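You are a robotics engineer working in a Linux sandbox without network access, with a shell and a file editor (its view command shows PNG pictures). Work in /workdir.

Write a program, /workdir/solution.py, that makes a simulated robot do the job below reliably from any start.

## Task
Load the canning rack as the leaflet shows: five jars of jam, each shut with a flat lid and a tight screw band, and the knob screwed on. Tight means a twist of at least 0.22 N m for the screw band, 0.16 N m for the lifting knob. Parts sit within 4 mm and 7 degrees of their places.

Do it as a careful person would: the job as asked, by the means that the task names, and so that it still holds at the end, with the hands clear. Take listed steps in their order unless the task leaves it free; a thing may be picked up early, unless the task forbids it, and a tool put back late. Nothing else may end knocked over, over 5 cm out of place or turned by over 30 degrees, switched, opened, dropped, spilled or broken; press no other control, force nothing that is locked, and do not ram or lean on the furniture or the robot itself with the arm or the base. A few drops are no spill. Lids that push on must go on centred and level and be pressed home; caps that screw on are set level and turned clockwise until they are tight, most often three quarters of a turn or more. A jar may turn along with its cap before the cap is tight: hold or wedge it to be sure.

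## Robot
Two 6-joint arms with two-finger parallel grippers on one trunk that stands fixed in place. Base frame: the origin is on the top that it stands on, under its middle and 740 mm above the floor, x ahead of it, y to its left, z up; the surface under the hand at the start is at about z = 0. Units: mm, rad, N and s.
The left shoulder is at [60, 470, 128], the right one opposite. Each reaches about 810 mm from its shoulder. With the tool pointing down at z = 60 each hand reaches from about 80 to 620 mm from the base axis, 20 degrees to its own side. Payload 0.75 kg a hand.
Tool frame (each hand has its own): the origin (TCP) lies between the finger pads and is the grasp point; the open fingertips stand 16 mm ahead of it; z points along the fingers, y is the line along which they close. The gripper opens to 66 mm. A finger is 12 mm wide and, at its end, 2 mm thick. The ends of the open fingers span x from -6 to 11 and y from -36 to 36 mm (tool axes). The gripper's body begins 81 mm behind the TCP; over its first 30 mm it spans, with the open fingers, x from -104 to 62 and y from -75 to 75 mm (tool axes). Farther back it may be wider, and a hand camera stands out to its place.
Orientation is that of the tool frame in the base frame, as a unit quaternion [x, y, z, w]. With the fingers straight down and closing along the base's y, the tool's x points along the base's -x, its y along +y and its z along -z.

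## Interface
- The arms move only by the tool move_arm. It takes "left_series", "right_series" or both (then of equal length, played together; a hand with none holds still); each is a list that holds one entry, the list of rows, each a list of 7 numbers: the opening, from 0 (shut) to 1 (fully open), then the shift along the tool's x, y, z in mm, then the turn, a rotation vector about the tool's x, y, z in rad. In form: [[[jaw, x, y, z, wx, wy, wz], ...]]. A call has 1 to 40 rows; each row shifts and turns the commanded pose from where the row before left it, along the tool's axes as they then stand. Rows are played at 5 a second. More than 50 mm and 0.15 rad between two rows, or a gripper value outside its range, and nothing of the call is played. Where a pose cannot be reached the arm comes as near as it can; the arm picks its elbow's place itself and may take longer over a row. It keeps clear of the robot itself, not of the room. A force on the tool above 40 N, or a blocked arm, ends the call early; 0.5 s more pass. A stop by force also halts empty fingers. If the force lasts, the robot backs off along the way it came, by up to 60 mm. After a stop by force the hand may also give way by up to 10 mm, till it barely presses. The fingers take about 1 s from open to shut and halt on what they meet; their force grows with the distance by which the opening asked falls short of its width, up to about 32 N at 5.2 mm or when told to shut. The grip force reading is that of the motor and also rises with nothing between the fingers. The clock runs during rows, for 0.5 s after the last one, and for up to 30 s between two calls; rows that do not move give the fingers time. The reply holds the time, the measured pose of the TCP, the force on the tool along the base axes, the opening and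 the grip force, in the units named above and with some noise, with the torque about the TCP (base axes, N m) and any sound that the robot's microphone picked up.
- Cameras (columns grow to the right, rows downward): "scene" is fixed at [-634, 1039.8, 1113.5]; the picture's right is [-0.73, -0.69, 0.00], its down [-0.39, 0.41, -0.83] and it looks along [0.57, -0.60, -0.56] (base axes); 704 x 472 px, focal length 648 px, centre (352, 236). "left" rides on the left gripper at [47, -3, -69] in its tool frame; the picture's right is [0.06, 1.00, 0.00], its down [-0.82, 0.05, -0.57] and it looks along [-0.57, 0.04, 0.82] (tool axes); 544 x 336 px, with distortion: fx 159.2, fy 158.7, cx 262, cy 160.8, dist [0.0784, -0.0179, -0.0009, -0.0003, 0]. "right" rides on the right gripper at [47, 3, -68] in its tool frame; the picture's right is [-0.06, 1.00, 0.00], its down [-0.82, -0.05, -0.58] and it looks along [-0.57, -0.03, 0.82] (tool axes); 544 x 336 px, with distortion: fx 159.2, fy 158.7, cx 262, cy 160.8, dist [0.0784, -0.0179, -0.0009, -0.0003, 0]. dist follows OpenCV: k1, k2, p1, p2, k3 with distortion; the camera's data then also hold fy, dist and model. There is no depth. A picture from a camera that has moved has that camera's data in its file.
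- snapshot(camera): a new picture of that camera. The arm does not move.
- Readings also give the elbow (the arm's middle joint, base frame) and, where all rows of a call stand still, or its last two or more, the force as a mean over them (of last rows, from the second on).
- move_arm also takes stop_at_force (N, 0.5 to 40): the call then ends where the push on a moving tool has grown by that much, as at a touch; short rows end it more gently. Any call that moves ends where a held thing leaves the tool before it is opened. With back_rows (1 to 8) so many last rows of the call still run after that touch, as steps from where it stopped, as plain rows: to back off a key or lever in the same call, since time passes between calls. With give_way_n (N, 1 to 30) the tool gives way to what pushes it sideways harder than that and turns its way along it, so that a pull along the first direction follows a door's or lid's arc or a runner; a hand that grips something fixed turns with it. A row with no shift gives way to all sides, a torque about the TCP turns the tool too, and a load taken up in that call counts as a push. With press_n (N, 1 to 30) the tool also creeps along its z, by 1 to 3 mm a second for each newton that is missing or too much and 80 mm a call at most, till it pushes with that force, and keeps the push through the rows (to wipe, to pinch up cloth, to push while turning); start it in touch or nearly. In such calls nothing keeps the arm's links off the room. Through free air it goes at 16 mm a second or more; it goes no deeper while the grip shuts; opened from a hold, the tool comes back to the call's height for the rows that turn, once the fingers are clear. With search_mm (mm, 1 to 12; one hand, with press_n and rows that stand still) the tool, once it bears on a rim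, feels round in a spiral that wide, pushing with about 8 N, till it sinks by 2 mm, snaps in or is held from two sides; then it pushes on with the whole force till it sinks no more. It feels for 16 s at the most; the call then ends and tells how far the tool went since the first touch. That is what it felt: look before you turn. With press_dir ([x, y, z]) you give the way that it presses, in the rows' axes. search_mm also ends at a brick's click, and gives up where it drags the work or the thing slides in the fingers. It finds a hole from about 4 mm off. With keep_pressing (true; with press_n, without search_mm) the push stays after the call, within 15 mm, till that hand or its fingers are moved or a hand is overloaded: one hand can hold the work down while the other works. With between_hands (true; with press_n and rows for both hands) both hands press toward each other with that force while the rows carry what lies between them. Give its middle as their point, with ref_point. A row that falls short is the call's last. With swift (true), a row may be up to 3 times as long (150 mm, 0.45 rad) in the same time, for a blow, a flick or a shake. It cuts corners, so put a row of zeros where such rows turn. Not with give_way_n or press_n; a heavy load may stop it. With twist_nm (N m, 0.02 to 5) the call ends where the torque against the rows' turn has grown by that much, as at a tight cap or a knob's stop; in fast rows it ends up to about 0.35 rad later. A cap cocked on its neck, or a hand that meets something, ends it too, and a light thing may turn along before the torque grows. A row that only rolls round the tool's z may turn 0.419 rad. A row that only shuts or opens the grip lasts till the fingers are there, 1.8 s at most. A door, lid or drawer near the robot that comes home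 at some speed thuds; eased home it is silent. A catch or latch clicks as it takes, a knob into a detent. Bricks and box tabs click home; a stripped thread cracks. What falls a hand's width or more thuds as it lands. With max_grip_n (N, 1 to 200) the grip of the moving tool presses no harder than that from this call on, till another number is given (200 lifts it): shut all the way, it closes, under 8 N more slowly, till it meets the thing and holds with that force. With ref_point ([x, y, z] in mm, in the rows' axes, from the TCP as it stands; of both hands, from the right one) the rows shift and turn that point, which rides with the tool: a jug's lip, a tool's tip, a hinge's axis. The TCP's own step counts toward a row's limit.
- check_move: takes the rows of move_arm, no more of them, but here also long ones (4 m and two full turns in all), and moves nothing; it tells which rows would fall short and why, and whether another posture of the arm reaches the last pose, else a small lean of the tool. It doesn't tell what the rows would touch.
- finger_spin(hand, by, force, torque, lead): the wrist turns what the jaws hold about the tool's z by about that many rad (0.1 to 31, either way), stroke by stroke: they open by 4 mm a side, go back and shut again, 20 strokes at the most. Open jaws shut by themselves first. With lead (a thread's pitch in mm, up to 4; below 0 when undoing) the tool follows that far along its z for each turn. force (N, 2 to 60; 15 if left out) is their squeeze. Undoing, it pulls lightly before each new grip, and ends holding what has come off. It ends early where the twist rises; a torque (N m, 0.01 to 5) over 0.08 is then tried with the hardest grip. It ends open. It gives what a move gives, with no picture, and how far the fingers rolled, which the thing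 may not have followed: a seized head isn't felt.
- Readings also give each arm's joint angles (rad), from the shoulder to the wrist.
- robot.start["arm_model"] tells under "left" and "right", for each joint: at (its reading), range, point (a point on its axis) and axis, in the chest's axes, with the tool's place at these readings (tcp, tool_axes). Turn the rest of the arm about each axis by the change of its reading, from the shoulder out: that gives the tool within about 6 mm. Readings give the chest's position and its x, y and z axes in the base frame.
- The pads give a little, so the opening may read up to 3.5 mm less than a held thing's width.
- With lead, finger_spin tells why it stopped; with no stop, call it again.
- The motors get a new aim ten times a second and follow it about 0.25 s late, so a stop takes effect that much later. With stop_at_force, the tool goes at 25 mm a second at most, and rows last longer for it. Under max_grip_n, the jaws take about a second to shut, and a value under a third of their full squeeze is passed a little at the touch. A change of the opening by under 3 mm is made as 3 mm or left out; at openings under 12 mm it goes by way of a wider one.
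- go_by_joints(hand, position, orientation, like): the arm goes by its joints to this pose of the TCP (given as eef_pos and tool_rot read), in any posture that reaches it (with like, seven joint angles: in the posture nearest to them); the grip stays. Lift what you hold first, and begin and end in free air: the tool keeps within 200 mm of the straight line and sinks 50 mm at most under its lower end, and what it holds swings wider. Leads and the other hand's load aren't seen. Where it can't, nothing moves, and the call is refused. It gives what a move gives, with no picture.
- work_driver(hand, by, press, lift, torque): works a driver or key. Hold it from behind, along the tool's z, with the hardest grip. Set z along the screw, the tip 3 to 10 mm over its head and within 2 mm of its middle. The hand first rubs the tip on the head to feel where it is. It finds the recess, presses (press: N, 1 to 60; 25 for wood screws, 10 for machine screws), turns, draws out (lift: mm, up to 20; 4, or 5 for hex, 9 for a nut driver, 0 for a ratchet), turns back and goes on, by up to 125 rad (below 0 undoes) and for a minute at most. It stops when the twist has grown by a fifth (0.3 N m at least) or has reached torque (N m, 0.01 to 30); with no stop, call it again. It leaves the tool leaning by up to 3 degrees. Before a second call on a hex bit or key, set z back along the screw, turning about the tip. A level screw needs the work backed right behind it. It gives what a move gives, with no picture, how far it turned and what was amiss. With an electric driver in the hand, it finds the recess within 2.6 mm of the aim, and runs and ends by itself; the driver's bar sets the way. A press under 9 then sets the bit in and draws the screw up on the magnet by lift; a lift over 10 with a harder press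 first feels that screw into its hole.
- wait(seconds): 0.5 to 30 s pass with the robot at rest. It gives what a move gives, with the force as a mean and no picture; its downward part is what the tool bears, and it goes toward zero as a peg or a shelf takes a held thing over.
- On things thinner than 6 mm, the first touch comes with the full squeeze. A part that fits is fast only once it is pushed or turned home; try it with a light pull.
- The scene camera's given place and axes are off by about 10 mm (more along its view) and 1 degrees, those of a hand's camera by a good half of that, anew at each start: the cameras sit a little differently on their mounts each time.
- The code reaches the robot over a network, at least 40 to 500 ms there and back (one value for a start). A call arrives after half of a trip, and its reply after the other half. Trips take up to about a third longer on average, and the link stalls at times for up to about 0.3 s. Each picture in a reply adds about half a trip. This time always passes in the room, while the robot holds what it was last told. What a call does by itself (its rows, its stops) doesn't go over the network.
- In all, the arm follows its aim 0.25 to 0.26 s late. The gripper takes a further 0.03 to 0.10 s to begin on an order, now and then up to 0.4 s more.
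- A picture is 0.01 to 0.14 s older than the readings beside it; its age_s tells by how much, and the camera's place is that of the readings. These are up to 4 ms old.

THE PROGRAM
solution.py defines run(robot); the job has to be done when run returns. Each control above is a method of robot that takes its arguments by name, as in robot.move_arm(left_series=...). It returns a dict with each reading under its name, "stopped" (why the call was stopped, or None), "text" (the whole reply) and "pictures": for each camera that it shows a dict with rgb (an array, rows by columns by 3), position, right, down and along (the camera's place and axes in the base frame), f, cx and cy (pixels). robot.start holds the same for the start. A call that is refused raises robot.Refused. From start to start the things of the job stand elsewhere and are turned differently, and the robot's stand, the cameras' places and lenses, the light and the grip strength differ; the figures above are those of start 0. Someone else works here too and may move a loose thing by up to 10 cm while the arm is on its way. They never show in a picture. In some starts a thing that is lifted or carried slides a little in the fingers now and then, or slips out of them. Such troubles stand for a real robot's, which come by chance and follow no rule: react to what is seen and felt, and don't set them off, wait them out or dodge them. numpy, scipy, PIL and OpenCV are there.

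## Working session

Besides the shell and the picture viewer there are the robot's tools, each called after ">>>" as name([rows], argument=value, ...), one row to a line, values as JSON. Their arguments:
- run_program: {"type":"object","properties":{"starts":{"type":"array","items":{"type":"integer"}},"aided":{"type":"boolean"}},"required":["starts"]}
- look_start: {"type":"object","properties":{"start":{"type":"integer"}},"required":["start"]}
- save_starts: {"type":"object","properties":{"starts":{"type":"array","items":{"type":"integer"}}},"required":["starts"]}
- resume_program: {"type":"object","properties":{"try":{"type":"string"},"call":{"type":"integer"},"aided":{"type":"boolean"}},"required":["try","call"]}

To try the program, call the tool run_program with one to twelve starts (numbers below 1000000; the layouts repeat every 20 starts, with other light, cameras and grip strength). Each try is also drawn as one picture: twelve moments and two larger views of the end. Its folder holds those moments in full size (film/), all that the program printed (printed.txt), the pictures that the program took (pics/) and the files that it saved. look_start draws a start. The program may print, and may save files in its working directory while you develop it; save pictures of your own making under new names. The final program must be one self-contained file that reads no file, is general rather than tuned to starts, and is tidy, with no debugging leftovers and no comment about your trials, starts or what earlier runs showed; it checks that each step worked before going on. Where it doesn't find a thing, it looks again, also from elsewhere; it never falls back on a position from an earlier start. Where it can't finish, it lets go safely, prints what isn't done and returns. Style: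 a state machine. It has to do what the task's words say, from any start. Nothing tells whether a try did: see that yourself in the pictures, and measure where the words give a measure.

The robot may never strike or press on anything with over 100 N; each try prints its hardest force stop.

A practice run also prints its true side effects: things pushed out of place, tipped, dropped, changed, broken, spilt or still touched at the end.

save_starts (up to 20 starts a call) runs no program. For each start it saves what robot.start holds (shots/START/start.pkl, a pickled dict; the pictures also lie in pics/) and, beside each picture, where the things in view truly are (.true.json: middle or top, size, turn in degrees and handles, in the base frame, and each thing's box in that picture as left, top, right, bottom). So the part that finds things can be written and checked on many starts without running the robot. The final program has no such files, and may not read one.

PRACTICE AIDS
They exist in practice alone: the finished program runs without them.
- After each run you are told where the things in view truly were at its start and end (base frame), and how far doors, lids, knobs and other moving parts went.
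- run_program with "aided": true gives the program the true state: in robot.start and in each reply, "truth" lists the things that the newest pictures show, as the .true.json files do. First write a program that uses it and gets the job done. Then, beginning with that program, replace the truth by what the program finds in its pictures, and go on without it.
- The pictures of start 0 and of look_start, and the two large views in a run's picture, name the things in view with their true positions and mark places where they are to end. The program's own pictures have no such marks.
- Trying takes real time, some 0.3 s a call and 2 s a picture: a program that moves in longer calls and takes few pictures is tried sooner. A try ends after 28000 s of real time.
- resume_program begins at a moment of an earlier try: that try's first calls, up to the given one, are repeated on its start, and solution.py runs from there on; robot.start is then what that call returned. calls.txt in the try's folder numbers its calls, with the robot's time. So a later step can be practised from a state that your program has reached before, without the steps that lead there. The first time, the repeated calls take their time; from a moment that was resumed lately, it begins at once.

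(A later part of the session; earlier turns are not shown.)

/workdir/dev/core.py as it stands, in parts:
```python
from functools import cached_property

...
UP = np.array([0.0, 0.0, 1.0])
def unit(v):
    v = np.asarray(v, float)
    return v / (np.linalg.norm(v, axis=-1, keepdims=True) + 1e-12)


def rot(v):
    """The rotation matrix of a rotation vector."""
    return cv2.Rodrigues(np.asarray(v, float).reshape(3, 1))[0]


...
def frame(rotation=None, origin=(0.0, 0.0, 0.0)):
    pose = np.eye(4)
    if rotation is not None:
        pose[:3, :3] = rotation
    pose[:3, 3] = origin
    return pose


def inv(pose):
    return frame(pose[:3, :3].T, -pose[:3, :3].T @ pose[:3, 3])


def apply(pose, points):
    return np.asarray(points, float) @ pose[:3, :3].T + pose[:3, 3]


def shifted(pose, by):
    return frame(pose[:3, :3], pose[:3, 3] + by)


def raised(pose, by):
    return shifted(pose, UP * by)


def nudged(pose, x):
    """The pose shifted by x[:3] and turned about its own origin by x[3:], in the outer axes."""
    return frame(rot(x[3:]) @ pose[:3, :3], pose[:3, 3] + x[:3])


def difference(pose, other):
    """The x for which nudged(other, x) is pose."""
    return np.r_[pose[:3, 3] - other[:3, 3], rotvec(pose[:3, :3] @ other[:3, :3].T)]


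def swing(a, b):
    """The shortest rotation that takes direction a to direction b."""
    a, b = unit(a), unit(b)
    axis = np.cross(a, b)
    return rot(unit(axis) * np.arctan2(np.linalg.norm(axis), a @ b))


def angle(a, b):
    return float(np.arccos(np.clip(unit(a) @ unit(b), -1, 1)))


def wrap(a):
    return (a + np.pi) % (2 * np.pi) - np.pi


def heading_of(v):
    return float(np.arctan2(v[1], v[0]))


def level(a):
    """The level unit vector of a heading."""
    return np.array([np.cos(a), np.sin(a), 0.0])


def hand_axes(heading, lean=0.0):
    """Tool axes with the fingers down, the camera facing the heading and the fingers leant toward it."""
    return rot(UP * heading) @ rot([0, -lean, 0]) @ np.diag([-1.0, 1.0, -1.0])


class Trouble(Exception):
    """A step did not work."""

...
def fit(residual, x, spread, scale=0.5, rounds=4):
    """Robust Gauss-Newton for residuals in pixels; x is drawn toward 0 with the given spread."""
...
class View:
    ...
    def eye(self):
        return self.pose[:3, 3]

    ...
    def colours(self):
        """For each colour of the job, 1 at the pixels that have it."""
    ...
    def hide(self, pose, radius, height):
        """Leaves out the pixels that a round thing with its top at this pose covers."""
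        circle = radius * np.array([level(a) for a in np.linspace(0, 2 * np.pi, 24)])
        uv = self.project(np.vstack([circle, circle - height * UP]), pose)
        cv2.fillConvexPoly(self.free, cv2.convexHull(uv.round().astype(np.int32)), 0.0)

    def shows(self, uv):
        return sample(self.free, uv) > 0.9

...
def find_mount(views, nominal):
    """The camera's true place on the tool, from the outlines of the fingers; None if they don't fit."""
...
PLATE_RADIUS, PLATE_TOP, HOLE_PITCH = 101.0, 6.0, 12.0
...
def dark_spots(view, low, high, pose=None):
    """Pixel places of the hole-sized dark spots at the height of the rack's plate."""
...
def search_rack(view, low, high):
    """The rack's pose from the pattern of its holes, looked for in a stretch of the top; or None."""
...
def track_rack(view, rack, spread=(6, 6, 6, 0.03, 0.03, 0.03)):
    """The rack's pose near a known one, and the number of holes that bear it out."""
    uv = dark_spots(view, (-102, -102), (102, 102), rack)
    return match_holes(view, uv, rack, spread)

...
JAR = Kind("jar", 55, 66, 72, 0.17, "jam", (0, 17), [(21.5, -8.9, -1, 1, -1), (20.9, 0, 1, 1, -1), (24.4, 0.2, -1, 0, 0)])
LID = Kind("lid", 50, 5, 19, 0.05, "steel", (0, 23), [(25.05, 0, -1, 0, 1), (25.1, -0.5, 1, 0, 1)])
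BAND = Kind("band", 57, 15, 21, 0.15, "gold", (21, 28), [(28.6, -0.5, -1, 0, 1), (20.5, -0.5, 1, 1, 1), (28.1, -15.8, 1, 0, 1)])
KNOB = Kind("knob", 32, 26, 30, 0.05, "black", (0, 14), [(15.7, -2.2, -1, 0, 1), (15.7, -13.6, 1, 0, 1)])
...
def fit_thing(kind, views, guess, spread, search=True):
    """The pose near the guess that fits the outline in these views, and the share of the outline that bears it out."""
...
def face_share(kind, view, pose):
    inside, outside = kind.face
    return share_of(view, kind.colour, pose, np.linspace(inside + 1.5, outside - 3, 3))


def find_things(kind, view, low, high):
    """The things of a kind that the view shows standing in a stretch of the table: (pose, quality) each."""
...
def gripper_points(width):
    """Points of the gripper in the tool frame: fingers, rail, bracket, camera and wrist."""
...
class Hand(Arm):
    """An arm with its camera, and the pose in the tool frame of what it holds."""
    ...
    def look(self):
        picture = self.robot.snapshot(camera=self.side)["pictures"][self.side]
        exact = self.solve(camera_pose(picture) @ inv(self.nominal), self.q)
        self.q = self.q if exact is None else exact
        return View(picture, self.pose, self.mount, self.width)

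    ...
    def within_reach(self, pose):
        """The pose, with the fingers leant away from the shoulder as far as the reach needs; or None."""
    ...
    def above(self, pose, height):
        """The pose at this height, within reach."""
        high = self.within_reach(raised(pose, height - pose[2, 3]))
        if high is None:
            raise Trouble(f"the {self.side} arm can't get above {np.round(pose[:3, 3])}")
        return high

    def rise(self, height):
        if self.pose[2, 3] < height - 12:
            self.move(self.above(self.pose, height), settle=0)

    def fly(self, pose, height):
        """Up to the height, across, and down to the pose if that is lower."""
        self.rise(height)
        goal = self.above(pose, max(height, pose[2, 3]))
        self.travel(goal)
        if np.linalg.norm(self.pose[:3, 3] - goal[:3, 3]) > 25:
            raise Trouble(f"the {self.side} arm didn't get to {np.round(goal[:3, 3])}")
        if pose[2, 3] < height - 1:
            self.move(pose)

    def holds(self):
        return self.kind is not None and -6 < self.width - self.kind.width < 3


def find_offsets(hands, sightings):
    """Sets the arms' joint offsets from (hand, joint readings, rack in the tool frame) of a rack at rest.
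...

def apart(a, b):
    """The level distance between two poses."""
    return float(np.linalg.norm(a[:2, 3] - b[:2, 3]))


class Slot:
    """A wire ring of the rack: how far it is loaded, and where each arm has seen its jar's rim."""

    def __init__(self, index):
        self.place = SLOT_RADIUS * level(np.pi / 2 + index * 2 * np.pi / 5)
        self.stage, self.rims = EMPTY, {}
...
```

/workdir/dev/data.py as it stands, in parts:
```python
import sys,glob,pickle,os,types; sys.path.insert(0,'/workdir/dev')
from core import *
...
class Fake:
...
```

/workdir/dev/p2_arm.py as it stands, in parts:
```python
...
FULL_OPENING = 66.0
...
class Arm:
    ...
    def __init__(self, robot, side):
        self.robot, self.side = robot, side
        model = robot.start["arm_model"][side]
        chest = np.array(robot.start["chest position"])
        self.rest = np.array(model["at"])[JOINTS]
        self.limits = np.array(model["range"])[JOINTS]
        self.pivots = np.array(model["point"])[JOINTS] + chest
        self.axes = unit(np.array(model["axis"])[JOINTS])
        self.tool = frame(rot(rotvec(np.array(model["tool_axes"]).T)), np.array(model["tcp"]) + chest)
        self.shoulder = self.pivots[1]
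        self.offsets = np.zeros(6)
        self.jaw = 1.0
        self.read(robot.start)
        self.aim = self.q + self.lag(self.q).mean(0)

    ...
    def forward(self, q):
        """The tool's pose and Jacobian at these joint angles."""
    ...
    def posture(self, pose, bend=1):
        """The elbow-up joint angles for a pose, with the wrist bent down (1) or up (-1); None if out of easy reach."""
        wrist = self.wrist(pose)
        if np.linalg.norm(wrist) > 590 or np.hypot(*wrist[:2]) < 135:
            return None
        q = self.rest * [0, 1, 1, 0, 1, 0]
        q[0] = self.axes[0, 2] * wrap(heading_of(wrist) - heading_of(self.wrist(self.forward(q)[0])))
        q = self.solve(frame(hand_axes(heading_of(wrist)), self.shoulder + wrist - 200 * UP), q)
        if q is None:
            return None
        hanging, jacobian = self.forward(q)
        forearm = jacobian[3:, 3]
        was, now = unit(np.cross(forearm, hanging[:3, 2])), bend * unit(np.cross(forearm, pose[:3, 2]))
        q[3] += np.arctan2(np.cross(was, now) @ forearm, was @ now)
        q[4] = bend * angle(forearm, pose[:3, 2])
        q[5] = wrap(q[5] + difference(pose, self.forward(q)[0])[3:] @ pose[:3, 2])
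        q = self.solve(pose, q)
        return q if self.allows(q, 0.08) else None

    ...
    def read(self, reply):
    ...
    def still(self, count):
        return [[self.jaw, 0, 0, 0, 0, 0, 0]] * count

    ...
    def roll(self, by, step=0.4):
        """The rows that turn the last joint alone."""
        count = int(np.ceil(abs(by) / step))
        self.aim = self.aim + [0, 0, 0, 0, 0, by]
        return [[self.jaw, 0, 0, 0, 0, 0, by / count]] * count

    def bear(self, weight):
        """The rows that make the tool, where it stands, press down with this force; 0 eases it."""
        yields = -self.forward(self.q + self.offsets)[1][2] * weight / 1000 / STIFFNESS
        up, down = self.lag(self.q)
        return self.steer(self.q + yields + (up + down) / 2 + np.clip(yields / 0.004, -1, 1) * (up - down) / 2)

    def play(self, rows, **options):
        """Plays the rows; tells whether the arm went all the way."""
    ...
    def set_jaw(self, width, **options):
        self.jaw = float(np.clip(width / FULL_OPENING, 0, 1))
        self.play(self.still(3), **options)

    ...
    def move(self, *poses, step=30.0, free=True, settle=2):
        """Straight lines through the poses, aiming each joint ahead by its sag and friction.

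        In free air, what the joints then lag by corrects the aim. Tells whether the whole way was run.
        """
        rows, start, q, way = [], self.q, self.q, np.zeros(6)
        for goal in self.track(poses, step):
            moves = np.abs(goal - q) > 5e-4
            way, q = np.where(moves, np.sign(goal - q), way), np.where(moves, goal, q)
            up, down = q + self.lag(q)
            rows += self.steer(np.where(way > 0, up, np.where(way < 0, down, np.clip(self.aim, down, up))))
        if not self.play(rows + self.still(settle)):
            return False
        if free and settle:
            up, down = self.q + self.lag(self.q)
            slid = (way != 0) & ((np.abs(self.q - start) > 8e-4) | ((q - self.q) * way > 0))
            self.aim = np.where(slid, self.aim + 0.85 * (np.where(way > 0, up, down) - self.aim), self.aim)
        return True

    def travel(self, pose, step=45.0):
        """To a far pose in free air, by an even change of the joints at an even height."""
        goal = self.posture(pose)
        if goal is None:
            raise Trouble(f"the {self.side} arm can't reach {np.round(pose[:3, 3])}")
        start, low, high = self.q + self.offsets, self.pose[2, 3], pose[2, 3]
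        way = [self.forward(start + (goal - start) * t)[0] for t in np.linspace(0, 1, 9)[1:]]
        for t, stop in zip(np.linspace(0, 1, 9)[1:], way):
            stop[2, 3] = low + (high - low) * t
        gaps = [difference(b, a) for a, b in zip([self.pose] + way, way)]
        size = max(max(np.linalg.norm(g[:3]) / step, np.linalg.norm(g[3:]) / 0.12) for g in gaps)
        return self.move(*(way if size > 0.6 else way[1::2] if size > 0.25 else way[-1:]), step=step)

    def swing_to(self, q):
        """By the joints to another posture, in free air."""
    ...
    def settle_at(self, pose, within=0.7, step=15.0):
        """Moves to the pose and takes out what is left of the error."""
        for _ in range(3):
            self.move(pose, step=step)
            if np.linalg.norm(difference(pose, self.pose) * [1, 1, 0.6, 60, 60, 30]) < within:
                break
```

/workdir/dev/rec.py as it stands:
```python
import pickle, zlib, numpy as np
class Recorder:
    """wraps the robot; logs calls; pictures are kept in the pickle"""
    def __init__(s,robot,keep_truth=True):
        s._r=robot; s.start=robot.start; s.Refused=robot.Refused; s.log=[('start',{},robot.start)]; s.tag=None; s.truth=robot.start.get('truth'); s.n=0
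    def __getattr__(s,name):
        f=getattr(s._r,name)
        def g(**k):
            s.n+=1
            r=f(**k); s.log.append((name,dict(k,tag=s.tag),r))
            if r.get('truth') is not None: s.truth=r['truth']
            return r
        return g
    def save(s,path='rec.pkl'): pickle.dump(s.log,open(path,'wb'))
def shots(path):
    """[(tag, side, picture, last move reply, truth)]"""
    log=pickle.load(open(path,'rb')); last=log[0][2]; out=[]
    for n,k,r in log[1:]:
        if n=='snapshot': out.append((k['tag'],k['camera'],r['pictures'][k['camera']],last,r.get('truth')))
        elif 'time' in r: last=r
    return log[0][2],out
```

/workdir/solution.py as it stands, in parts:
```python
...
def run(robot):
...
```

View /tmp/s.png

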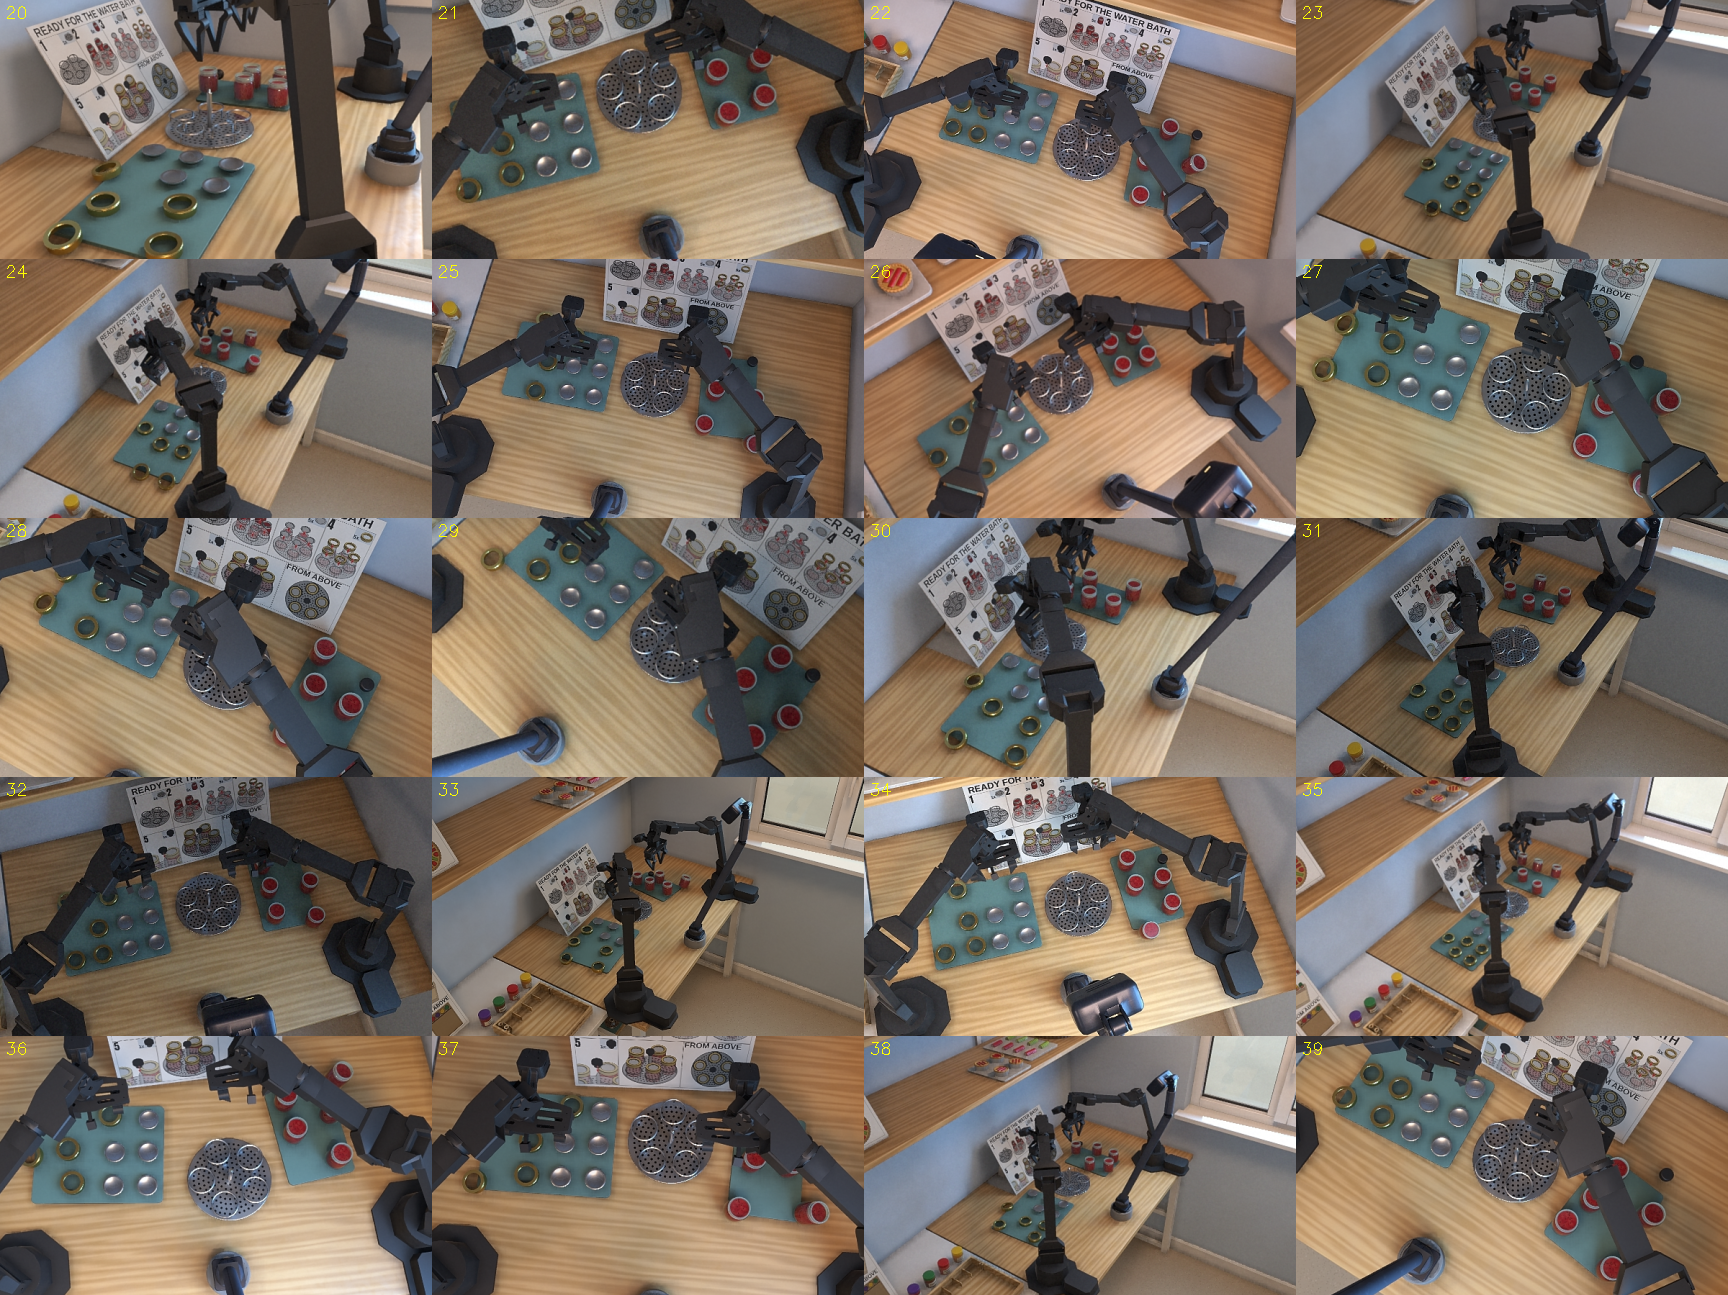

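```bash
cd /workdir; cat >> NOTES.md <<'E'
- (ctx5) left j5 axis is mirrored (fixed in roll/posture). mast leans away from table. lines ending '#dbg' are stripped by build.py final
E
python3 - <<'E'
import re
p='/workdir/dev/p2_arm.py'; s=open(p).read()
s=s.replace("""        self.shoulder = self.pivots[1]
""","""        self.shoulder = self.pivots[1]
        self.roll_sign = np.sign(self.axes[5] @ self.tool[:3, 2])
""")
s=s.replace("q[5] = wrap(q[5] + difference(pose, self.forward(q)[0])[3:] @ pose[:3, 2])","q[5] = wrap(q[5] + self.roll_sign * difference(pose, self.forward(q)[0])[3:] @ pose[:3, 2])")
s=s.replace("self.aim = self.aim + [0, 0, 0, 0, 0, by]","self.aim = self.aim + [0, 0, 0, 0, 0, self.roll_sign * by]")
s=s.replace('''        """The rows that turn the last joint alone."""''','''        """The rows that turn the last joint alone, clockwise for the hand."""''')
s=s.replace('''        In free air, what the joints then lag by corrects the aim. Tells whether the whole way was run.
''','''        In free air, what the joints then lag by corrects the aim, and a move that ends early is trouble.
''')
s=s.replace('''        if not self.play(rows + self.still(settle)):
            return False
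''','''        if not self.play(rows + self.still(settle)) and free:
            raise Trouble(f"the {self.side} arm stopped on its way: {self.reply['stopped'] or 'it fell short'}")
''')
s=s.replace('''self.aim), self.aim)
        return True
''','''self.aim), self.aim)
''')
s=s.replace("        return self.move(*(way if","        self.move(*(way if")
open(p,'w').write(s)
p='/workdir/dev/p5_hand.py'; s=open(p).read()
s=s.replace('''        goal = self.above(pose, max(height, pose[2, 3]))
        self.travel(goal)
        if np.linalg.norm(self.pose[:3, 3] - goal[:3, 3]) > 25:
            raise Trouble(f"the {self.side} arm didn't get to {np.round(goal[:3, 3])}")
''','''        self.travel(self.above(pose, max(height, pose[2, 3])))
''')
s=s.replace('''    def holds(self):
        return self.kind is not None and -6 < self.width - self.kind.width < 3
''','''    def lower(self, pose, entry):
        """Down to a pose whose last stretch is a fit, lining up on the way; gives the height that is left."""
        self.move(raised(pose, entry + 15))
        for height in (7.0, 5.0, 3.5, 2.5):
            self.move(raised(pose, entry + height), step=10)
            if apart(self.pose, pose) < 0.5:
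                break
        print('    over', height, difference(self.pose, raised(pose, entry + height))[:3])  #dbg
        self.move(raised(pose, -1), step=5, free=False)
        print('    down', difference(self.pose, pose), self.reply[self.side + '_contact_force'])  #dbg
        return self.pose[2, 3] - pose[2, 3]

    def grip(self, width, force=200):
        """Shuts the fingers on a thing of this width."""
        self.set_jaw(0, max_grip_n=force)
        if not -6 < self.width - width < 3:
            raise Trouble(f"the {self.side} fingers shut to {self.width:.0f} mm on a thing of {width:.0f} mm")

    def let_go(self, then=()):
        """Eases the arm and opens the fingers."""
        rows = self.bear(0) + self.still(1)
        self.jaw, self.kind = 1.0, None
        self.play(rows + self.still(3))

    def holds(self):
        return self.kind is not None and -6 < self.width - self.kind.width < 3

    def check_hold(self, view):
        """Measures how the thing sits in the fingers, and leaves it out of the view."""
        if not self.holds():
            raise Trouble(f"the {self.kind.name} slipped out of the fingers")
        own = copy(view)
        own.tool = np.eye(4)
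        for spread in ([1.5, 0.5, 1.5, 0.015, 0.06], [5, 0.5, 5, 0.03, 0.2]):
            held, quality = fit_thing(self.kind, [own], self.held, spread)
            print('    held', held[:3, 3].round(1), held[:3, 2], '%.2f' % quality, 'was', self.held[:3, 3].round(1), self.held[:3, 2])  #dbg
            if quality > 0.65:
                self.held = held
                break
        view.hide(view.tool @ self.held, self.kind.width / 2 + 2, self.kind.height)
''').replace("def let_go(self, then=()):","def let_go(self):")
open(p,'w').write(s)
p='/workdir/dev/p1_base.py'; s=open(p).read()
s=s.replace("from functools","from collections import Counter, namedtuple\nfrom copy import copy\nfrom functools")
s=s.replace('''def wrap(a):''','''def apart(a, b):
    """The level distance between two poses."""
    return float(np.linalg.norm(a[:2, 3] - b[:2, 3]))


def upright(pose):
    return frame(swing(pose[:3, 2], UP) @ pose[:3, :3], pose[:3, 3])


def wrap(a):''')
s=s.replace('''class Trouble''','''def reaching(axes, point, place):
    """The tool's pose with these axes that has its own point at the place."""
    return frame(axes, place - axes @ point)


class Trouble''')
open(p,'w').write(s)
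E
cat > dev/build.py <<'E'
import glob,sys
def core(): return ''.join(open(f).read() for f in sorted(glob.glob('/workdir/dev/p[0-9]_*.py')))
if __name__=='__main__':
    open('/workdir/dev/core.py','w').write(core())
    if len(sys.argv)>1 and sys.argv[1]=='final':
        head=open('/workdir/dev/head.txt').read()
        open('/workdir/solution.py','w').write(head+''.join(l for l in core().splitlines(True) if not l.rstrip().endswith('#dbg')))
E
cp dev/p6_job.py dev/old_job.txt
cat > dev/p6_job.py <<'E'

# ---------------------------------------------------------------- the job

SLOT_RADIUS, RING_TOP, POST_TOP, POST_WIDTH = 70.0, 31.0, 100.0, 11.0
THREAD_LEAD, BAND_TRAVEL = 4.0, 5.0
TIP = np.array([2.6, 0.0, 16.0])
CLEAR = 145.0
EMPTY, JARRED, LIDDED, BANDED, SEATED, TIGHT = range(6)

# Its arm; how far below its top the fingertips go; the grip in N; how far its top rests above the rim
# (or the post's tip) that takes it; and the length of the fit.
Handling = namedtuple("Handling", "side depth grip rest entry")
HANDLING = {JAR: Handling("right", 24.0, 200, 0.0, 25.0), LID: Handling("left", 3.5, 12, 2.5, 3.0),
            BAND: Handling("left", 11.0, 15, 9.5, 9.0), KNOB: Handling("right", 11.0, 200, 22.0, 4.0)}
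STRETCH = {"left": ((70, 20), (640, 580)), "right": ((40, -540), (640, -60))}
OUTLOOKS = {"left": [(230, 150, 0), (370, 170, 0), (370, 330, 0), (230, 330, 0), (380, 450, 0), (240, 240, -1.5), (300, 400, 1.4)],
            "right": [(180, -250, 0), (340, -280, 0), (420, -330, 0), (260, -400, 0), (330, -180, 0), (200, -280, 1.8), (340, -380, -1.2)]}
PARK = {"left": (240, 380, 230), "right": (240, -380, 230)}
WORK_SPOT, FRONT_RING = np.array([205.0, -35.0]), -0.17
NUDGES = [(0, 0), (0, 0), (1.5, 0), (-1.5, 0), (0, 1.5), (0, -1.5)]


def holding_jar(jar, way):
    """The tool's pose that pinches a jar's body, coming in low from the side that way points to."""
    return reaching(hand_axes(way + np.pi, np.pi / 2 - 0.42), [2.6, 0, 11], [*jar[:2, 3], 44])


def turning_band(jar, way):
    """The tool's pose that pinches a jar's band, leaning away from the hand that holds the jar."""
    return reaching(hand_axes(way + 0.08, 0.47), [2.6, 0, 13], [*jar[:2, 3], 69])


class Slot:
    """A wire ring of the rack, or its post: how far it is loaded, and where each arm has seen its rim."""

    def __init__(self, place):
        self.place, self.stage, self.rims = place, EMPTY, {}


class Job:
    """The state machine: each state is a method that returns the next one."""

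    def __init__(self, robot):
        self.hands = {side: Hand(robot, side) for side in ("left", "right")}
        self.left, self.right = self.hands.values()
        self.slots = [Slot(SLOT_RADIUS * level(np.pi / 2 + i * 2 * np.pi / 5) + JAR.top * UP) for i in range(5)]
        self.post = Slot(POST_TOP * UP)
        self.loose = {kind: [] for kind in HANDLING}
        self.stands = []
        self.rack = self.kind = self.slot = self.thing = self.lean = self.taken = None
        self.resume = self.fit_cameras
        self.troubles = Counter()

    # ---- where things are

    @property
    def hand(self):
        return self.hands[HANDLING[self.kind].side]

    def other(self, hand):
        return self.left if hand is self.right else self.right

    def rim(self, slot, hand):
        """The pose of the rim of the slot's jar, or of the post's tip, as this hand knows it."""
        return slot.rims.get(hand.side, slot.rims.get("right", frame(origin=apply(self.rack, slot.place))))

    def note(self, kind, view):
        """Updates the list of loose things of a kind from a view."""
        found = [f for f in find_things(kind, view, *STRETCH[HANDLING[kind].side]) if apart(f[0], self.rack) > PLATE_RADIUS]
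        for pose, quality in found:
            quality -= np.linalg.norm(view.eye - pose[:3, 3]) / 1500
            near = [t for t in self.loose[kind] if apart(t[0], pose) < 0.8 * kind.width]
            if all(quality > q for _, q in near):
                self.forget(kind, pose)
                self.loose[kind].append((pose, quality))
        return [pose for pose, _ in found]

    def forget(self, kind, pose):
        self.loose[kind] = [t for t in self.loose[kind] if apart(t[0], pose) >= 0.8 * kind.width]

    def see_rack(self, view):
        """The rack's pose in a view, or None."""
        rack, count = track_rack(view, self.rack, (4, 4, 1.5, 0.006, 0.006, 0.03))
        spots = len(dark_spots(view, (-65, -65), (65, 65), rack))
        print('    rack', count, spots, difference(rack, self.rack))  #dbg
        if count >= max(15, 0.6 * spots):
            return rack
        return search_rack(view, self.rack[:2, 3] - 110, self.rack[:2, 3] + 110)

    def follow_rack(self, view, exact):
        """Takes over where a view shows the rack: exactly, or only if it was moved. Tells whether it shows."""
        rack = self.see_rack(view)
        if rack is None:
            return False
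        rack = frame(rot(UP * heading_of(rack[:3, 0])), rack[:3, 3] * [1, 1, 0])
        moved = max(np.linalg.norm(apply(rack, s.place) - apply(self.rack, s.place)) for s in self.slots) > 6
        if moved:
            print('    RACK MOVED', difference(rack, self.rack))  #dbg
            for slot in self.slots:
                slot.rims = {side: rack @ inv(self.rack) @ rim for side, rim in slot.rims.items()}
        if moved or exact:
            self.rack = rack
        return True

    def neighbours_show(self, hand, view):
        """Tells whether a view shows one of the other jars where it is known to be."""
        for slot in self.slots:
            if slot is not self.slot and slot.stage > EMPTY:
                kind = (JAR, LID, BAND)[min(slot.stage, BANDED) - 1]
                top = raised(self.rim(slot, hand), HANDLING[kind].rest - BAND_TRAVEL * (slot.stage > BANDED))
                seen, quality = fit_thing(kind, [view], top, [1.5, 1.5, 1, 0.01, 0.01])
                if quality > 0.6 and apart(seen, top) < 3.5:
                    return True
        return False

    # ---- how the hands get there

    def clearance(self, pose, width, own):
        """How far the gripper at this pose keeps from all but the thing at own."""
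        posts = [(0, 0, 52, 70), (0, 0, 40, 900), (*self.rack[:2, 3], PLATE_RADIUS + 3, PLATE_TOP)]
        others = [(self.rim(self.post, self.right), 6, 0) if self.post.stage == EMPTY else (self.rim(self.post, self.right), 16, 22)]
        others += [(self.rim(s, self.right), 33, RING_TOP - JAR.top) for s in self.slots]
        others += [(self.rim(s, self.right), 29, 9) for s in self.slots if s.stage > EMPTY]
        others += [(p, kind.width / 2, 2) for kind, things in self.loose.items() for p, _ in things]
        others += [(p, 16, -3) for p in self.stands]
        posts += [(*p[:2, 3], radius, p[2, 3] + more) for p, radius, more in others if apart(p, own) > 25]
        points, posts = apply(pose, gripper_points(width)), np.array(posts)
        gaps = np.maximum(np.linalg.norm(points[:, None, :2] - posts[:, :2], axis=2) - posts[:, 2], points[:, 2:] - posts[:, 3])
        behind = max(own[0, 3] + 45, 405) + 0.4 * points[:, 2] - points[:, 0]  # the leaflet leans behind the things
        return min(gaps.min(), behind.min())

    def best_heading(self, hand, pose_at, own, span=3.0):
        """The heading near the arm's own bearing at which the tool's pose is reachable and clear; or None."""
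        bearing, best, least = hand.bearing(own[:3, 3]), None, np.inf
        for turn in sorted(np.arange(-span, span + 0.01, 0.2), key=abs):
            if 3 * abs(turn) >= least:
                break
            pose = pose_at(bearing + turn)
            if hand.posture(pose) is None or hand.posture(raised(pose, 25)) is None:
                continue
            gap = self.clearance(pose, FULL_OPENING, own)
            cost = 3 * abs(turn) + 2 * max(0.0, 12 - gap)
            if gap > 0 and cost < least:
                best, least = bearing + turn, cost
        return best

    def best_lean(self, hand, kind, top):
        """The least lean, and its heading, with which the hand takes or sets a thing whose top is there."""
        for lean in np.arange(0, 0.5, 0.08):
            heading = self.best_heading(hand, lambda a: self.grasp(kind, top, a, lean), top, 0.6 if lean else 3.0)
            if heading is not None:
                return lean, heading
        raise Trouble(f"the {hand.side} arm can't reach {np.round(top[:3, 3])}")

    def free_sweep(self, hand, own, height):
        """The first heading and the angle of the longest clockwise stroke that the upright hand can make there."""
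        headings = hand.bearing(own[:3, 3]) + np.arange(2.8, -2.81, -0.2)
        poses = [frame(hand_axes(a), [*own[:2, 3], height]) for a in headings]
        free = [hand.posture(pose) is not None and self.clearance(pose, FULL_OPENING, own) > 5 for pose in poses]
        strokes = [(i, n) for n in range(17, 4, -1) for i in sorted(range(len(free) - n), key=lambda i: abs(i + n / 2 - 14))
                   if all(free[i:i + n + 1])]
        if not strokes:
            raise Trouble(f"the {hand.side} hand has no room to turn at {np.round(own[:2, 3])}")
        return headings[strokes[0][0]], 0.2 * strokes[0][1]

    def best_hands(self, jar):
        """The hand that holds a jar and the side that it comes from, with the most room for both hands."""
        outward, options = heading_of(jar[:3, 3] - self.rack[:3, 3]), []
        for holder, sign in ((self.left, 1), (self.right, -1)):
            for way in sign * np.arange(0.4, 2.4, 0.1):
                if abs(wrap(way - outward)) > 1.0:
                    continue
                hold, turn, turner = holding_jar(jar, way), turning_band(jar, way), self.other(holder)
                back = shifted(hold, 25 * level(way))
                postures = [holder.posture(pose, -1) for pose in (hold, back, raised(back, 110))]
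                if any(q is None or q[4] > -0.2 for q in postures) or any(turner.posture(raised(turn, up)) is None for up in (0, 65)):
                    continue
                gaps = [self.clearance(pose, FULL_OPENING, jar) for pose in (hold, back, turn)]
                options.append((np.minimum(gaps, 18).min() + 0.05 * np.minimum(gaps, 25).sum(), holder.side, way))
        if not options or max(options)[0] < 3:
            raise Trouble("the hands have no room at a jar")
        print('    hands', max(options))  #dbg
        return self.hands[max(options)[1]], max(options)[2]

    @staticmethod
    def grasp(kind, thing, heading, lean):
        """The tool's pose that takes the thing."""
        axes = swing(UP, thing[:3, 2]) @ hand_axes(heading, lean)
        return reaching(axes, TIP, thing[:3, 3] - HANDLING[kind].depth * thing[:3, 2])

    def setting(self, hand, seat, heading):
        """The tool's pose that puts what it holds at the seat."""
        axes = hand_axes(heading, self.lean)
        return reaching(swing(axes @ hand.held[:3, 2], UP) @ axes, hand.held[:3, 3], seat[:3, 3])

    def park(self, hand):
        pose = frame(hand_axes(0), PARK[hand.side])
        if hand.q[4] < 0:
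            hand.swing_to(hand.posture(pose))
        elif apart(hand.pose, pose) > 20:
            hand.fly(pose, CLEAR)

    def withdraw(self, hand):
        """Opens the hand and takes it out, back along its fingers and then up."""
        if hand.pose[2, 3] < CLEAR - 12:
            hand.let_go()
            if hand.q[4] < 0:
                back = shifted(hand.pose, -25 * unit(hand.pose[:3, 2] * [1, 1, 0]))
                hand.move(back, raised(back, 155 - back[2, 3]))
            else:
                hand.move(shifted(hand.pose, -22 * hand.pose[:3, 2]), hand.above(hand.pose, CLEAR), step=[12, 30])

    def look_at(self, hand, kind, top, lean, heading, spread):
        """Measures a thing in the rack from above, if need be from several sides; None if it doesn't show."""
        for turn, height in ((0, 45), (0.5, 60), (-0.5, 60)):
            pose = hand.within_reach(frame(hand_axes(heading + turn, lean), top[:3, 3] + height * UP))
            if pose is None or self.clearance(pose, FULL_OPENING, top) < 3:
                continue
            hand.fly(pose, CLEAR)
            view = hand.look()
            seen, quality = fit_thing(kind, [view], top, spread)
            print('    look', kind.name, seen[:3, 3].round(1), difference(seen, top)[:5], '%.2f' % quality)  #dbg
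            if quality > 0.6 and face_share(kind, view, seen) > 0.3:
                return seen
        return None

    # ---- states: getting ready

    def fit_cameras(self):
        """Finds where each camera sits on its hand."""
        for hand in (self.right, self.left):
            views = [hand.look()]
            for width in (40, 20, 55, 30):
                hand.set_jaw(width)
                views.append(hand.look())
                mount = find_mount(views[-3:], hand.nominal) if len(views) >= 3 else None
                if mount is not None:
                    break
            hand.set_jaw(FULL_OPENING)
            if mount is None:
                raise Trouble(f"the {hand.side} camera doesn't show its fingers")
            hand.mount = mount
        self.resume = self.fit_arms
        return self.resume

    def fit_arms(self):
        """Finds the errors of the joint readings, by looking at the rack from several sides with each hand."""
        sightings = []
        for hand in (self.left, self.right):
            self.park(self.other(hand))
            place, count = None, 0
            if sightings:
                place = (self.left.forward(sightings[-1][1])[0] @ sightings[-1][2])[:3, 3]
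            for turn, back, height, lean in ((0, 130, 230, 0.15), (0.7, 70, 170, 0.3), (-0.7, 70, 170, 0.3), (0, 30, 200, 0.4),
                                             (0, 150, 150, 0), (0.4, 110, 240, 0.2), (-0.4, 110, 240, 0.2), (0, 190, 260, 0.3)):
                aim = np.array([330.0, -40, 0]) if place is None else place
                heading = hand.bearing(aim) + turn
                pose = hand.within_reach(frame(hand_axes(heading, lean), aim * [1, 1, 0] - back * level(heading) + height * UP))
                if pose is None or np.hypot(*pose[:2, 3]) < 190 or count >= 5:
                    continue
                hand.fly(pose, CLEAR)
                view = hand.look()
                rack = search_rack(view, (120, -220), (540, 140))
                if rack is not None and track_rack(view, rack)[1] >= 70:
                    sightings.append((hand, hand.q.copy(), inv(view.tool) @ rack))
                    place, count = rack[:3, 3], count + 1
            if count < 3:
                raise Trouble(f"the {hand.side} hand doesn't see the rack")
        self.rack, worst = find_offsets([self.left, self.right], sightings)
        print("    offsets", np.degrees([self.left.offsets, self.right.offsets]).ravel(), worst, len(sightings), self.rack[:3, 3])  #dbg
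        if worst > 2.5:
            self.left.offsets, self.right.offsets = np.zeros((2, 6))
            raise Trouble("the sightings of the rack don't agree")
        self.resume = self.fetch_rack
        return self.resume

    def rack_spot(self, views):
        """The bare place on the table that lies nearest to where both arms work best."""
        bare = False
        for view in views:
            wood, seen, points = view.plan(view.colours["wood"], (40, -260), (540, 180), 0.0, 2.0)
            bare = bare | (seen & (wood > 0.5))
        bare |= np.linalg.norm(points[..., :2] - self.rack[:2, 3], axis=2) < PLATE_RADIUS + 6
        bare = ndimage.binary_closing(np.pad(bare, 2, "edge"), iterations=2)[2:-2, 2:-2]
        room = 2.0 * ndimage.distance_transform_edt(np.pad(bare, 1))[1:-1, 1:-1]
        off = np.linalg.norm((points[..., :2] - WORK_SPOT) * [1.5, 1], axis=2)
        cost = off + 1.5 * np.maximum(114 - room, 0) + 30 * np.maximum(PLATE_RADIUS + 4 - room, 0)
        best = np.unravel_index(np.argmin(cost), cost.shape)
        print("    spot", points[best], room[best])  #dbg
        if room[best] < PLATE_RADIUS or off[best] > 70:
            raise Trouble("there is no bare place for the rack")
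        return points[best]

    def fetch_rack(self):
        """Carries the empty rack by its post to where both arms reach all of it."""
        hand, views = self.right, []
        for x, y, heading in ((200, -40, 1.3), (200, -160, 0.9), (190, -100, 0)):
            hand.fly(frame(hand_axes(heading), (x, y, 250)), CLEAR)
            views.append(hand.look())
            self.note(JAR, views[-1])
        self.follow_rack(views[-1], True)
        spot = self.rack_spot(views)
        heading = hand.bearing(self.rack[:3, 3])

        def hold(lean):
            return reaching(hand_axes(heading, lean), TIP, apply(self.rack, 62 * UP))

        lean = next((v for v in (0, 0.1, 0.2, 0.3, 0.4) if hand.posture(raised(hold(v), 35)) is not None), 0.4)
        hand.jaw = 45 / FULL_OPENING
        hand.fly(hand.above(shifted(hold(lean), -25 * level(heading)), CLEAR), CLEAR)
        before = self.rack
        if not self.follow_rack(hand.look(), True) or apart(self.rack, before) > 15:
            raise Trouble("the rack isn't where it was")
        hand.move(raised(hold(lean), 25), hold(lean), step=20)
        hand.settle_at(hold(lean), within=1.2)
        hand.grip(POST_WIDTH)
        self.taken = taken = hand.pose
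        turn = min((wrap(FRONT_RING - heading_of(self.rack[:3, :3] @ s.place)) for s in self.slots), key=abs)
        goal = nudged(self.rack, np.r_[spot - self.rack[:3, 3], 0, 0, np.clip(turn, -0.45, 0.45)])
        put = goal @ inv(self.rack) @ taken
        hand.settle_at(raised(taken, 22), within=4)
        hand.move(raised(put, 22), step=15)
        hand.settle_at(raised(put, 10), within=2)
        hand.move(raised(put, -1), step=4, free=False)
        print('    down', difference(hand.pose, put), turn)  #dbg
        self.rack = hand.pose @ inv(taken) @ self.rack
        self.withdraw(hand)
        hand.move(shifted(hand.pose, -40 * level(heading) + 25 * UP))
        if not self.follow_rack(hand.look(), True) or apart(self.rack, goal) > 12:
            raise Trouble("the rack isn't where it was to go")
        self.resume = self.plan
        return self.resume

    # ---- states: loading

    def plan(self):
        """Picks the next step, in the leaflet's order."""
        stage = min(slot.stage for slot in self.slots)
        if stage == TIGHT:
            self.kind, self.slot = KNOB, self.post
            if self.post.stage > EMPTY:
                return self.screw_knob if self.post.stage < TIGHT else self.finish
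        else:
            self.kind = (JAR, LID, BAND)[min(stage, LIDDED)]
            shoulder = self.hand.shoulder
            self.slot = max((s for s in self.slots if s.stage == stage), key=lambda s: np.linalg.norm(apply(self.rack, s.place) - shoulder))
            if stage >= BANDED:
                return self.run_down if stage == BANDED else self.tighten
        self.park(self.other(self.hand))
        if self.kind is LID and "left" not in self.slot.rims:
            return self.sight_rims
        self.lean = self.best_lean(self.hand, self.kind, raised(self.rim(self.slot, self.hand), HANDLING[self.kind].rest))[0]
        return self.find

    def sight_rims(self):
        """Measures the rims of the open jars with the hand that will shut them."""
        hand = self.left
        for slot in self.slots:
            if "left" not in slot.rims:
                guess = self.rim(slot, hand)
                seen = self.look_at(hand, JAR, guess, *self.best_lean(hand, LID, guess), [2.5, 2.5, 1.5, 0.01, 0.01])
                if seen is None:
                    raise Trouble("a jar's rim doesn't show")
                slot.rims["left"] = upright(seen)
        return self.plan

    def find(self):
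        """Finds a loose thing of the kind and looks at it from above."""
        kind, hand = self.kind, self.hand
        hand.jaw = 1.0
        outlooks = list(OUTLOOKS[hand.side])
        for _ in range(25):
            if not self.loose[kind]:
                if not outlooks:
                    break
                x, y, heading = outlooks.pop(0)
                hand.fly(frame(hand_axes(heading), (x, y, 230)), CLEAR)
                view = hand.look()
                for other in HANDLING:
                    if HANDLING[other].side == hand.side:
                        self.note(other, view)
                continue
            guess = max(self.loose[kind], key=lambda t: min(t[1], 0.7) - apart(t[0], self.rack) / 3000)[0]
            heading = self.best_heading(hand, lambda a: self.grasp(kind, guess, a, self.lean), guess)
            self.forget(kind, guess)
            print('    guess', guess[:3, 3], guess[:3, 2], heading)  #dbg
            if heading is None:
                continue
            hand.fly(hand.above(frame(hand_axes(heading, self.lean), guess[:3, 3]), max(CLEAR, guess[2, 3] + 95)), CLEAR)
            near = [pose for pose in self.note(kind, hand.look()) if apart(pose, guess) < 25]
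            if near:
                self.thing = near[0]
                return self.pick
        raise Trouble(f"no loose {kind.name} is to be seen within reach")

    def pick(self):
        kind, hand, how = self.kind, self.hand, HANDLING[self.kind]
        self.forget(kind, self.thing)
        heading = self.best_heading(hand, lambda a: self.grasp(kind, self.thing, a, self.lean), self.thing)
        if heading is None:
            raise Trouble(f"the {kind.name} can't be reached")
        for _ in range(3):
            guess = self.thing
            hand.move(hand.above(shifted(self.grasp(kind, guess, heading, self.lean), (how.depth + 28) * guess[:3, 2] * [1, 1, 0]), guess[2, 3] + 44))
            view = hand.look()
            self.thing, quality = fit_thing(kind, [view], guess, [2.5, 2.5, 2.5, 0.07, 0.07])
            print('    near', self.thing[:3, 3].round(1), self.thing[:3, 2], '%.2f %.2f' % (quality, face_share(kind, view, self.thing)), self.lean)  #dbg
            if quality < 0.6 or face_share(kind, view, self.thing) < 0.3:
                self.note(kind, view)
                raise Trouble(f"the {kind.name} isn't where it was seen")
            if angle(self.thing[:3, 2], UP) < 0.085:
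                self.thing = upright(self.thing)
            if apart(self.thing, guess) < 4 and angle(self.thing[:3, 2], guess[:3, 2]) < 0.08:
                break
        pose, axis = self.grasp(kind, self.thing, heading, self.lean), self.thing[:3, 2]
        hand.move(shifted(pose, (how.depth + 8) * axis), pose, step=[20, 10])
        if np.linalg.norm(difference(hand.pose, pose)[:3]) > 1.2:
            hand.move(pose)
        print('    at', difference(hand.pose, pose))  #dbg
        hand.grip(kind.width, how.grip)
        self.taken = hand.pose
        hand.kind, hand.held = kind, inv(hand.pose) @ self.thing
        hand.held[1, 3] = 0
        if kind is LID:
            self.stands.append(self.thing)
        hand.move(shifted(pose, 15 * axis), hand.above(pose, pose[2, 3] + 50), step=[10, 25])
        hand.check_hold(hand.look())
        return self.place

    def place(self):
        kind, hand, slot, how = self.kind, self.hand, self.slot, HANDLING[self.kind]
        height = CLEAR + 30 * (kind is JAR or kind is KNOB)
        for _ in range(3):
            seat = raised(self.rim(slot, hand), how.rest)
            heading = self.best_heading(hand, lambda a: self.setting(hand, seat, a), seat)
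            if heading is None:
                raise Trouble(f"the {kind.name}'s place can't be reached")
            hand.fly(hand.above(self.setting(hand, seat, heading), height), height)
            view = hand.look()
            hand.check_hold(view)
            if not self.follow_rack(view, hand is self.right) and (kind is JAR or not self.neighbours_show(hand, view)):
                raise Trouble("the rack doesn't show")
            if apart(self.rim(slot, hand), seat) < 8:
                break
        for nudge in NUDGES:
            pose = self.setting(hand, shifted(self.rim(slot, hand), [*nudge, how.rest]), heading)
            left = hand.lower(pose, how.entry)
            if not hand.holds():
                raise Trouble(f"the {kind.name} slipped out of the fingers")
            if left < 3.0:
                self.withdraw(hand)
                return self.inspect
            hand.move(raised(pose, how.entry + 20), step=10)
            hand.check_hold(hand.look())
        raise Trouble(f"the {kind.name} doesn't go into its place")

    def inspect(self):
        """Checks that the thing sits in its place."""
        kind, hand, slot = self.kind, self.hand, self.slot
        seat = raised(self.rim(slot, hand), HANDLING[kind].rest)
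        view = hand.look()
        seen, quality = fit_thing(kind, [view], seat, [2.5, 2.5, 0.5, 0.01, 0.01] if kind is LID else [2.5, 2.5, 2.5, 0.05, 0.05])
        print('    placed', seen[:3, 3].round(1), difference(seen, seat)[:5], '%.2f %.2f' % (quality, face_share(kind, view, seen)))  #dbg
        if kind is JAR and quality > 0.6:
            slot.rims["right"] = frame(origin=[*seen[:2, 3], JAR.top])
        slot.stage += 1
        return self.plan

    # ---- states: screwing

    def run_down(self):
        """Turns a band down its thread until the jar turns along."""
        hand, slot = self.right, self.slot
        self.park(self.left)
        guess = raised(self.rim(slot, hand), HANDLING[BAND].rest)
        heading, sweep = self.free_sweep(hand, guess, guess[2, 3])
        top = self.look_at(hand, BAND, guess, 0, heading, [2.5, 2.5, 2.5, 0.03, 0.03])
        if top is None:
            raise Trouble("a band doesn't show")
        print('    sweep', heading - hand.bearing(top[:3, 3]), sweep)  #dbg
        strokes = int(np.ceil(9.4 / sweep))
        for stroke in range(strokes):
            sunk = min(BAND_TRAVEL, stroke * sweep * THREAD_LEAD / (2 * np.pi))
            hand.settle_at(frame(hand_axes(heading), [*top[:2, 3], guess[2, 3] + 8 - sunk]), within=1.5, step=12)
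            hand.grip(BAND.width)
            was = hand.pose  #dbg
            turned = hand.play(hand.bear(9) + hand.roll(sweep))
            print('    stroke', turned, hand.width, '%.2f' % hand.twist, hand.pose[:3, 3] - was[:3, 3])  #dbg
            hand.let_go()
            if not turned:
                raise Trouble("the hand was stopped while it turned a band")
            if stroke < strokes - 1:
                hand.play(hand.roll(-sweep))
        hand.move(raised(hand.pose, 36), step=15)
        seen, quality = fit_thing(BAND, [hand.look()], raised(top, -BAND_TRAVEL), [2.5, 2.5, 2.5, 0.03, 0.03])
        print('    after', seen[:3, 3].round(1), difference(seen, top)[:5], '%.2f' % quality)  #dbg
        if quality > 0.6:
            change = (seen[:3, 3] - slot.rims.get("right", seen)[:3, 3]) * [1, 1, 0]
            slot.rims = {side: shifted(rim, change) for side, rim in slot.rims.items()}
        hand.rise(CLEAR)
        slot.stage = SEATED
        return self.plan

    def tighten(self):
        """One hand holds the jar while the other twists its band tight."""
        slot = self.slot
        holder, way = self.best_hands(self.rim(slot, self.right))
        turner = self.other(holder)
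        self.park(turner)
        if holder.q[4] > 0:
            self.park(holder)
        hold = holding_jar(self.rim(slot, holder), way)
        back = shifted(hold, 25 * level(way))
        holder.jaw = turner.jaw = 1.0
        holder.swing_to(holder.posture(raised(back, 110), -1))
        holder.move(raised(back, 15))
        holder.settle_at(back, within=1.5)
        holder.look()  #dbg
        holder.move(hold, step=10)
        print('    holder', difference(holder.pose, hold))  #dbg
        holder.grip(JAR.width)
        holder.play(holder.bear(0))
        print('    holder', holder.width, difference(holder.pose, hold))  #dbg
        guess = raised(self.rim(slot, turner), HANDLING[BAND].rest - BAND_TRAVEL)
        turner.fly(raised(turning_band(guess, way), 65), CLEAR)
        top, quality = fit_thing(BAND, [turner.look()], guess, [2.5, 2.5, 1.5, 0.02, 0.02])
        print('    band', difference(top, guess)[:5], '%.2f' % quality)  #dbg
        pose = turning_band(top if quality > 0.55 else guess, way)
        turner.move(raised(pose, 18))
        turner.settle_at(pose, within=1.5, step=8)
        turner.grip(BAND.width)
        start, twists = turner.pose, [turner.twist]
        while len(twists) < 12 and twists[-1] < 0.45 and turner.play(turner.roll(0.025, 0.015)):
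            twists.append(turner.twist)
        print('    twists', np.array(twists), difference(turner.pose, start), turner.reply[turner.side + '_moment'], turner.width)  #dbg
        self.withdraw(turner)
        self.park(turner)
        self.withdraw(holder)
        slot.stage = TIGHT if twists[-1] >= 0.45 else BANDED
        if slot.stage != TIGHT:
            raise Trouble("a band didn't come tight")
        return self.plan

    def screw_knob(self):
        return None

    # ---- states: the end

    def finish(self):
        for hand in self.hands.values():
            self.park(hand)

    def recover(self, trouble):
        """Gets both hands free after a step that did not work; the step is then tried anew."""
        print('    TROUBLE', trouble)  #dbg
        step = (self.resume.__name__, sum(slot.stage for slot in self.slots), self.post.stage)
        self.troubles[step] += 1
        for hand in sorted(self.hands.values(), key=lambda h: h.q[4] < 0):
            hand.play(hand.still(1))
            if hand.holds():
                hand.fly(hand.above(self.taken, CLEAR + 30), CLEAR + 30)
                hand.lower(self.taken, 0)
            self.withdraw(hand)
            hand.jaw, hand.kind = 1.0, None
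            if hand.q[4] < 0:
                self.park(self.other(hand))
                self.park(hand)
        return self.resume if self.troubles[step] < 4 else None
E
cat > dev/harness.py <<'E'
"""dev only: runs a Job with checkpoints; resumes from a checkpoint"""
import sys,pickle,traceback,time,os,json; sys.path.insert(0,'/workdir/dev')
import core
from core import *
from rec import Recorder
np.set_printoptions(precision=2,suppress=True,linewidth=200)
KINDS={k.name:k for k in (JAR,LID,BAND,KNOB)}
class P(pickle.Pickler):
    def persistent_id(s,o):
        if isinstance(o,Recorder): return 'robot'
        if isinstance(o,Kind): return o.name
def save(job,state,robot):
    os.makedirs('ck',exist_ok=True); P(open('ck/%03d.pkl'%robot.n,'wb')).dump((job,state.__name__ if state else None))
def load(path,robot):
    class U(pickle.Unpickler):
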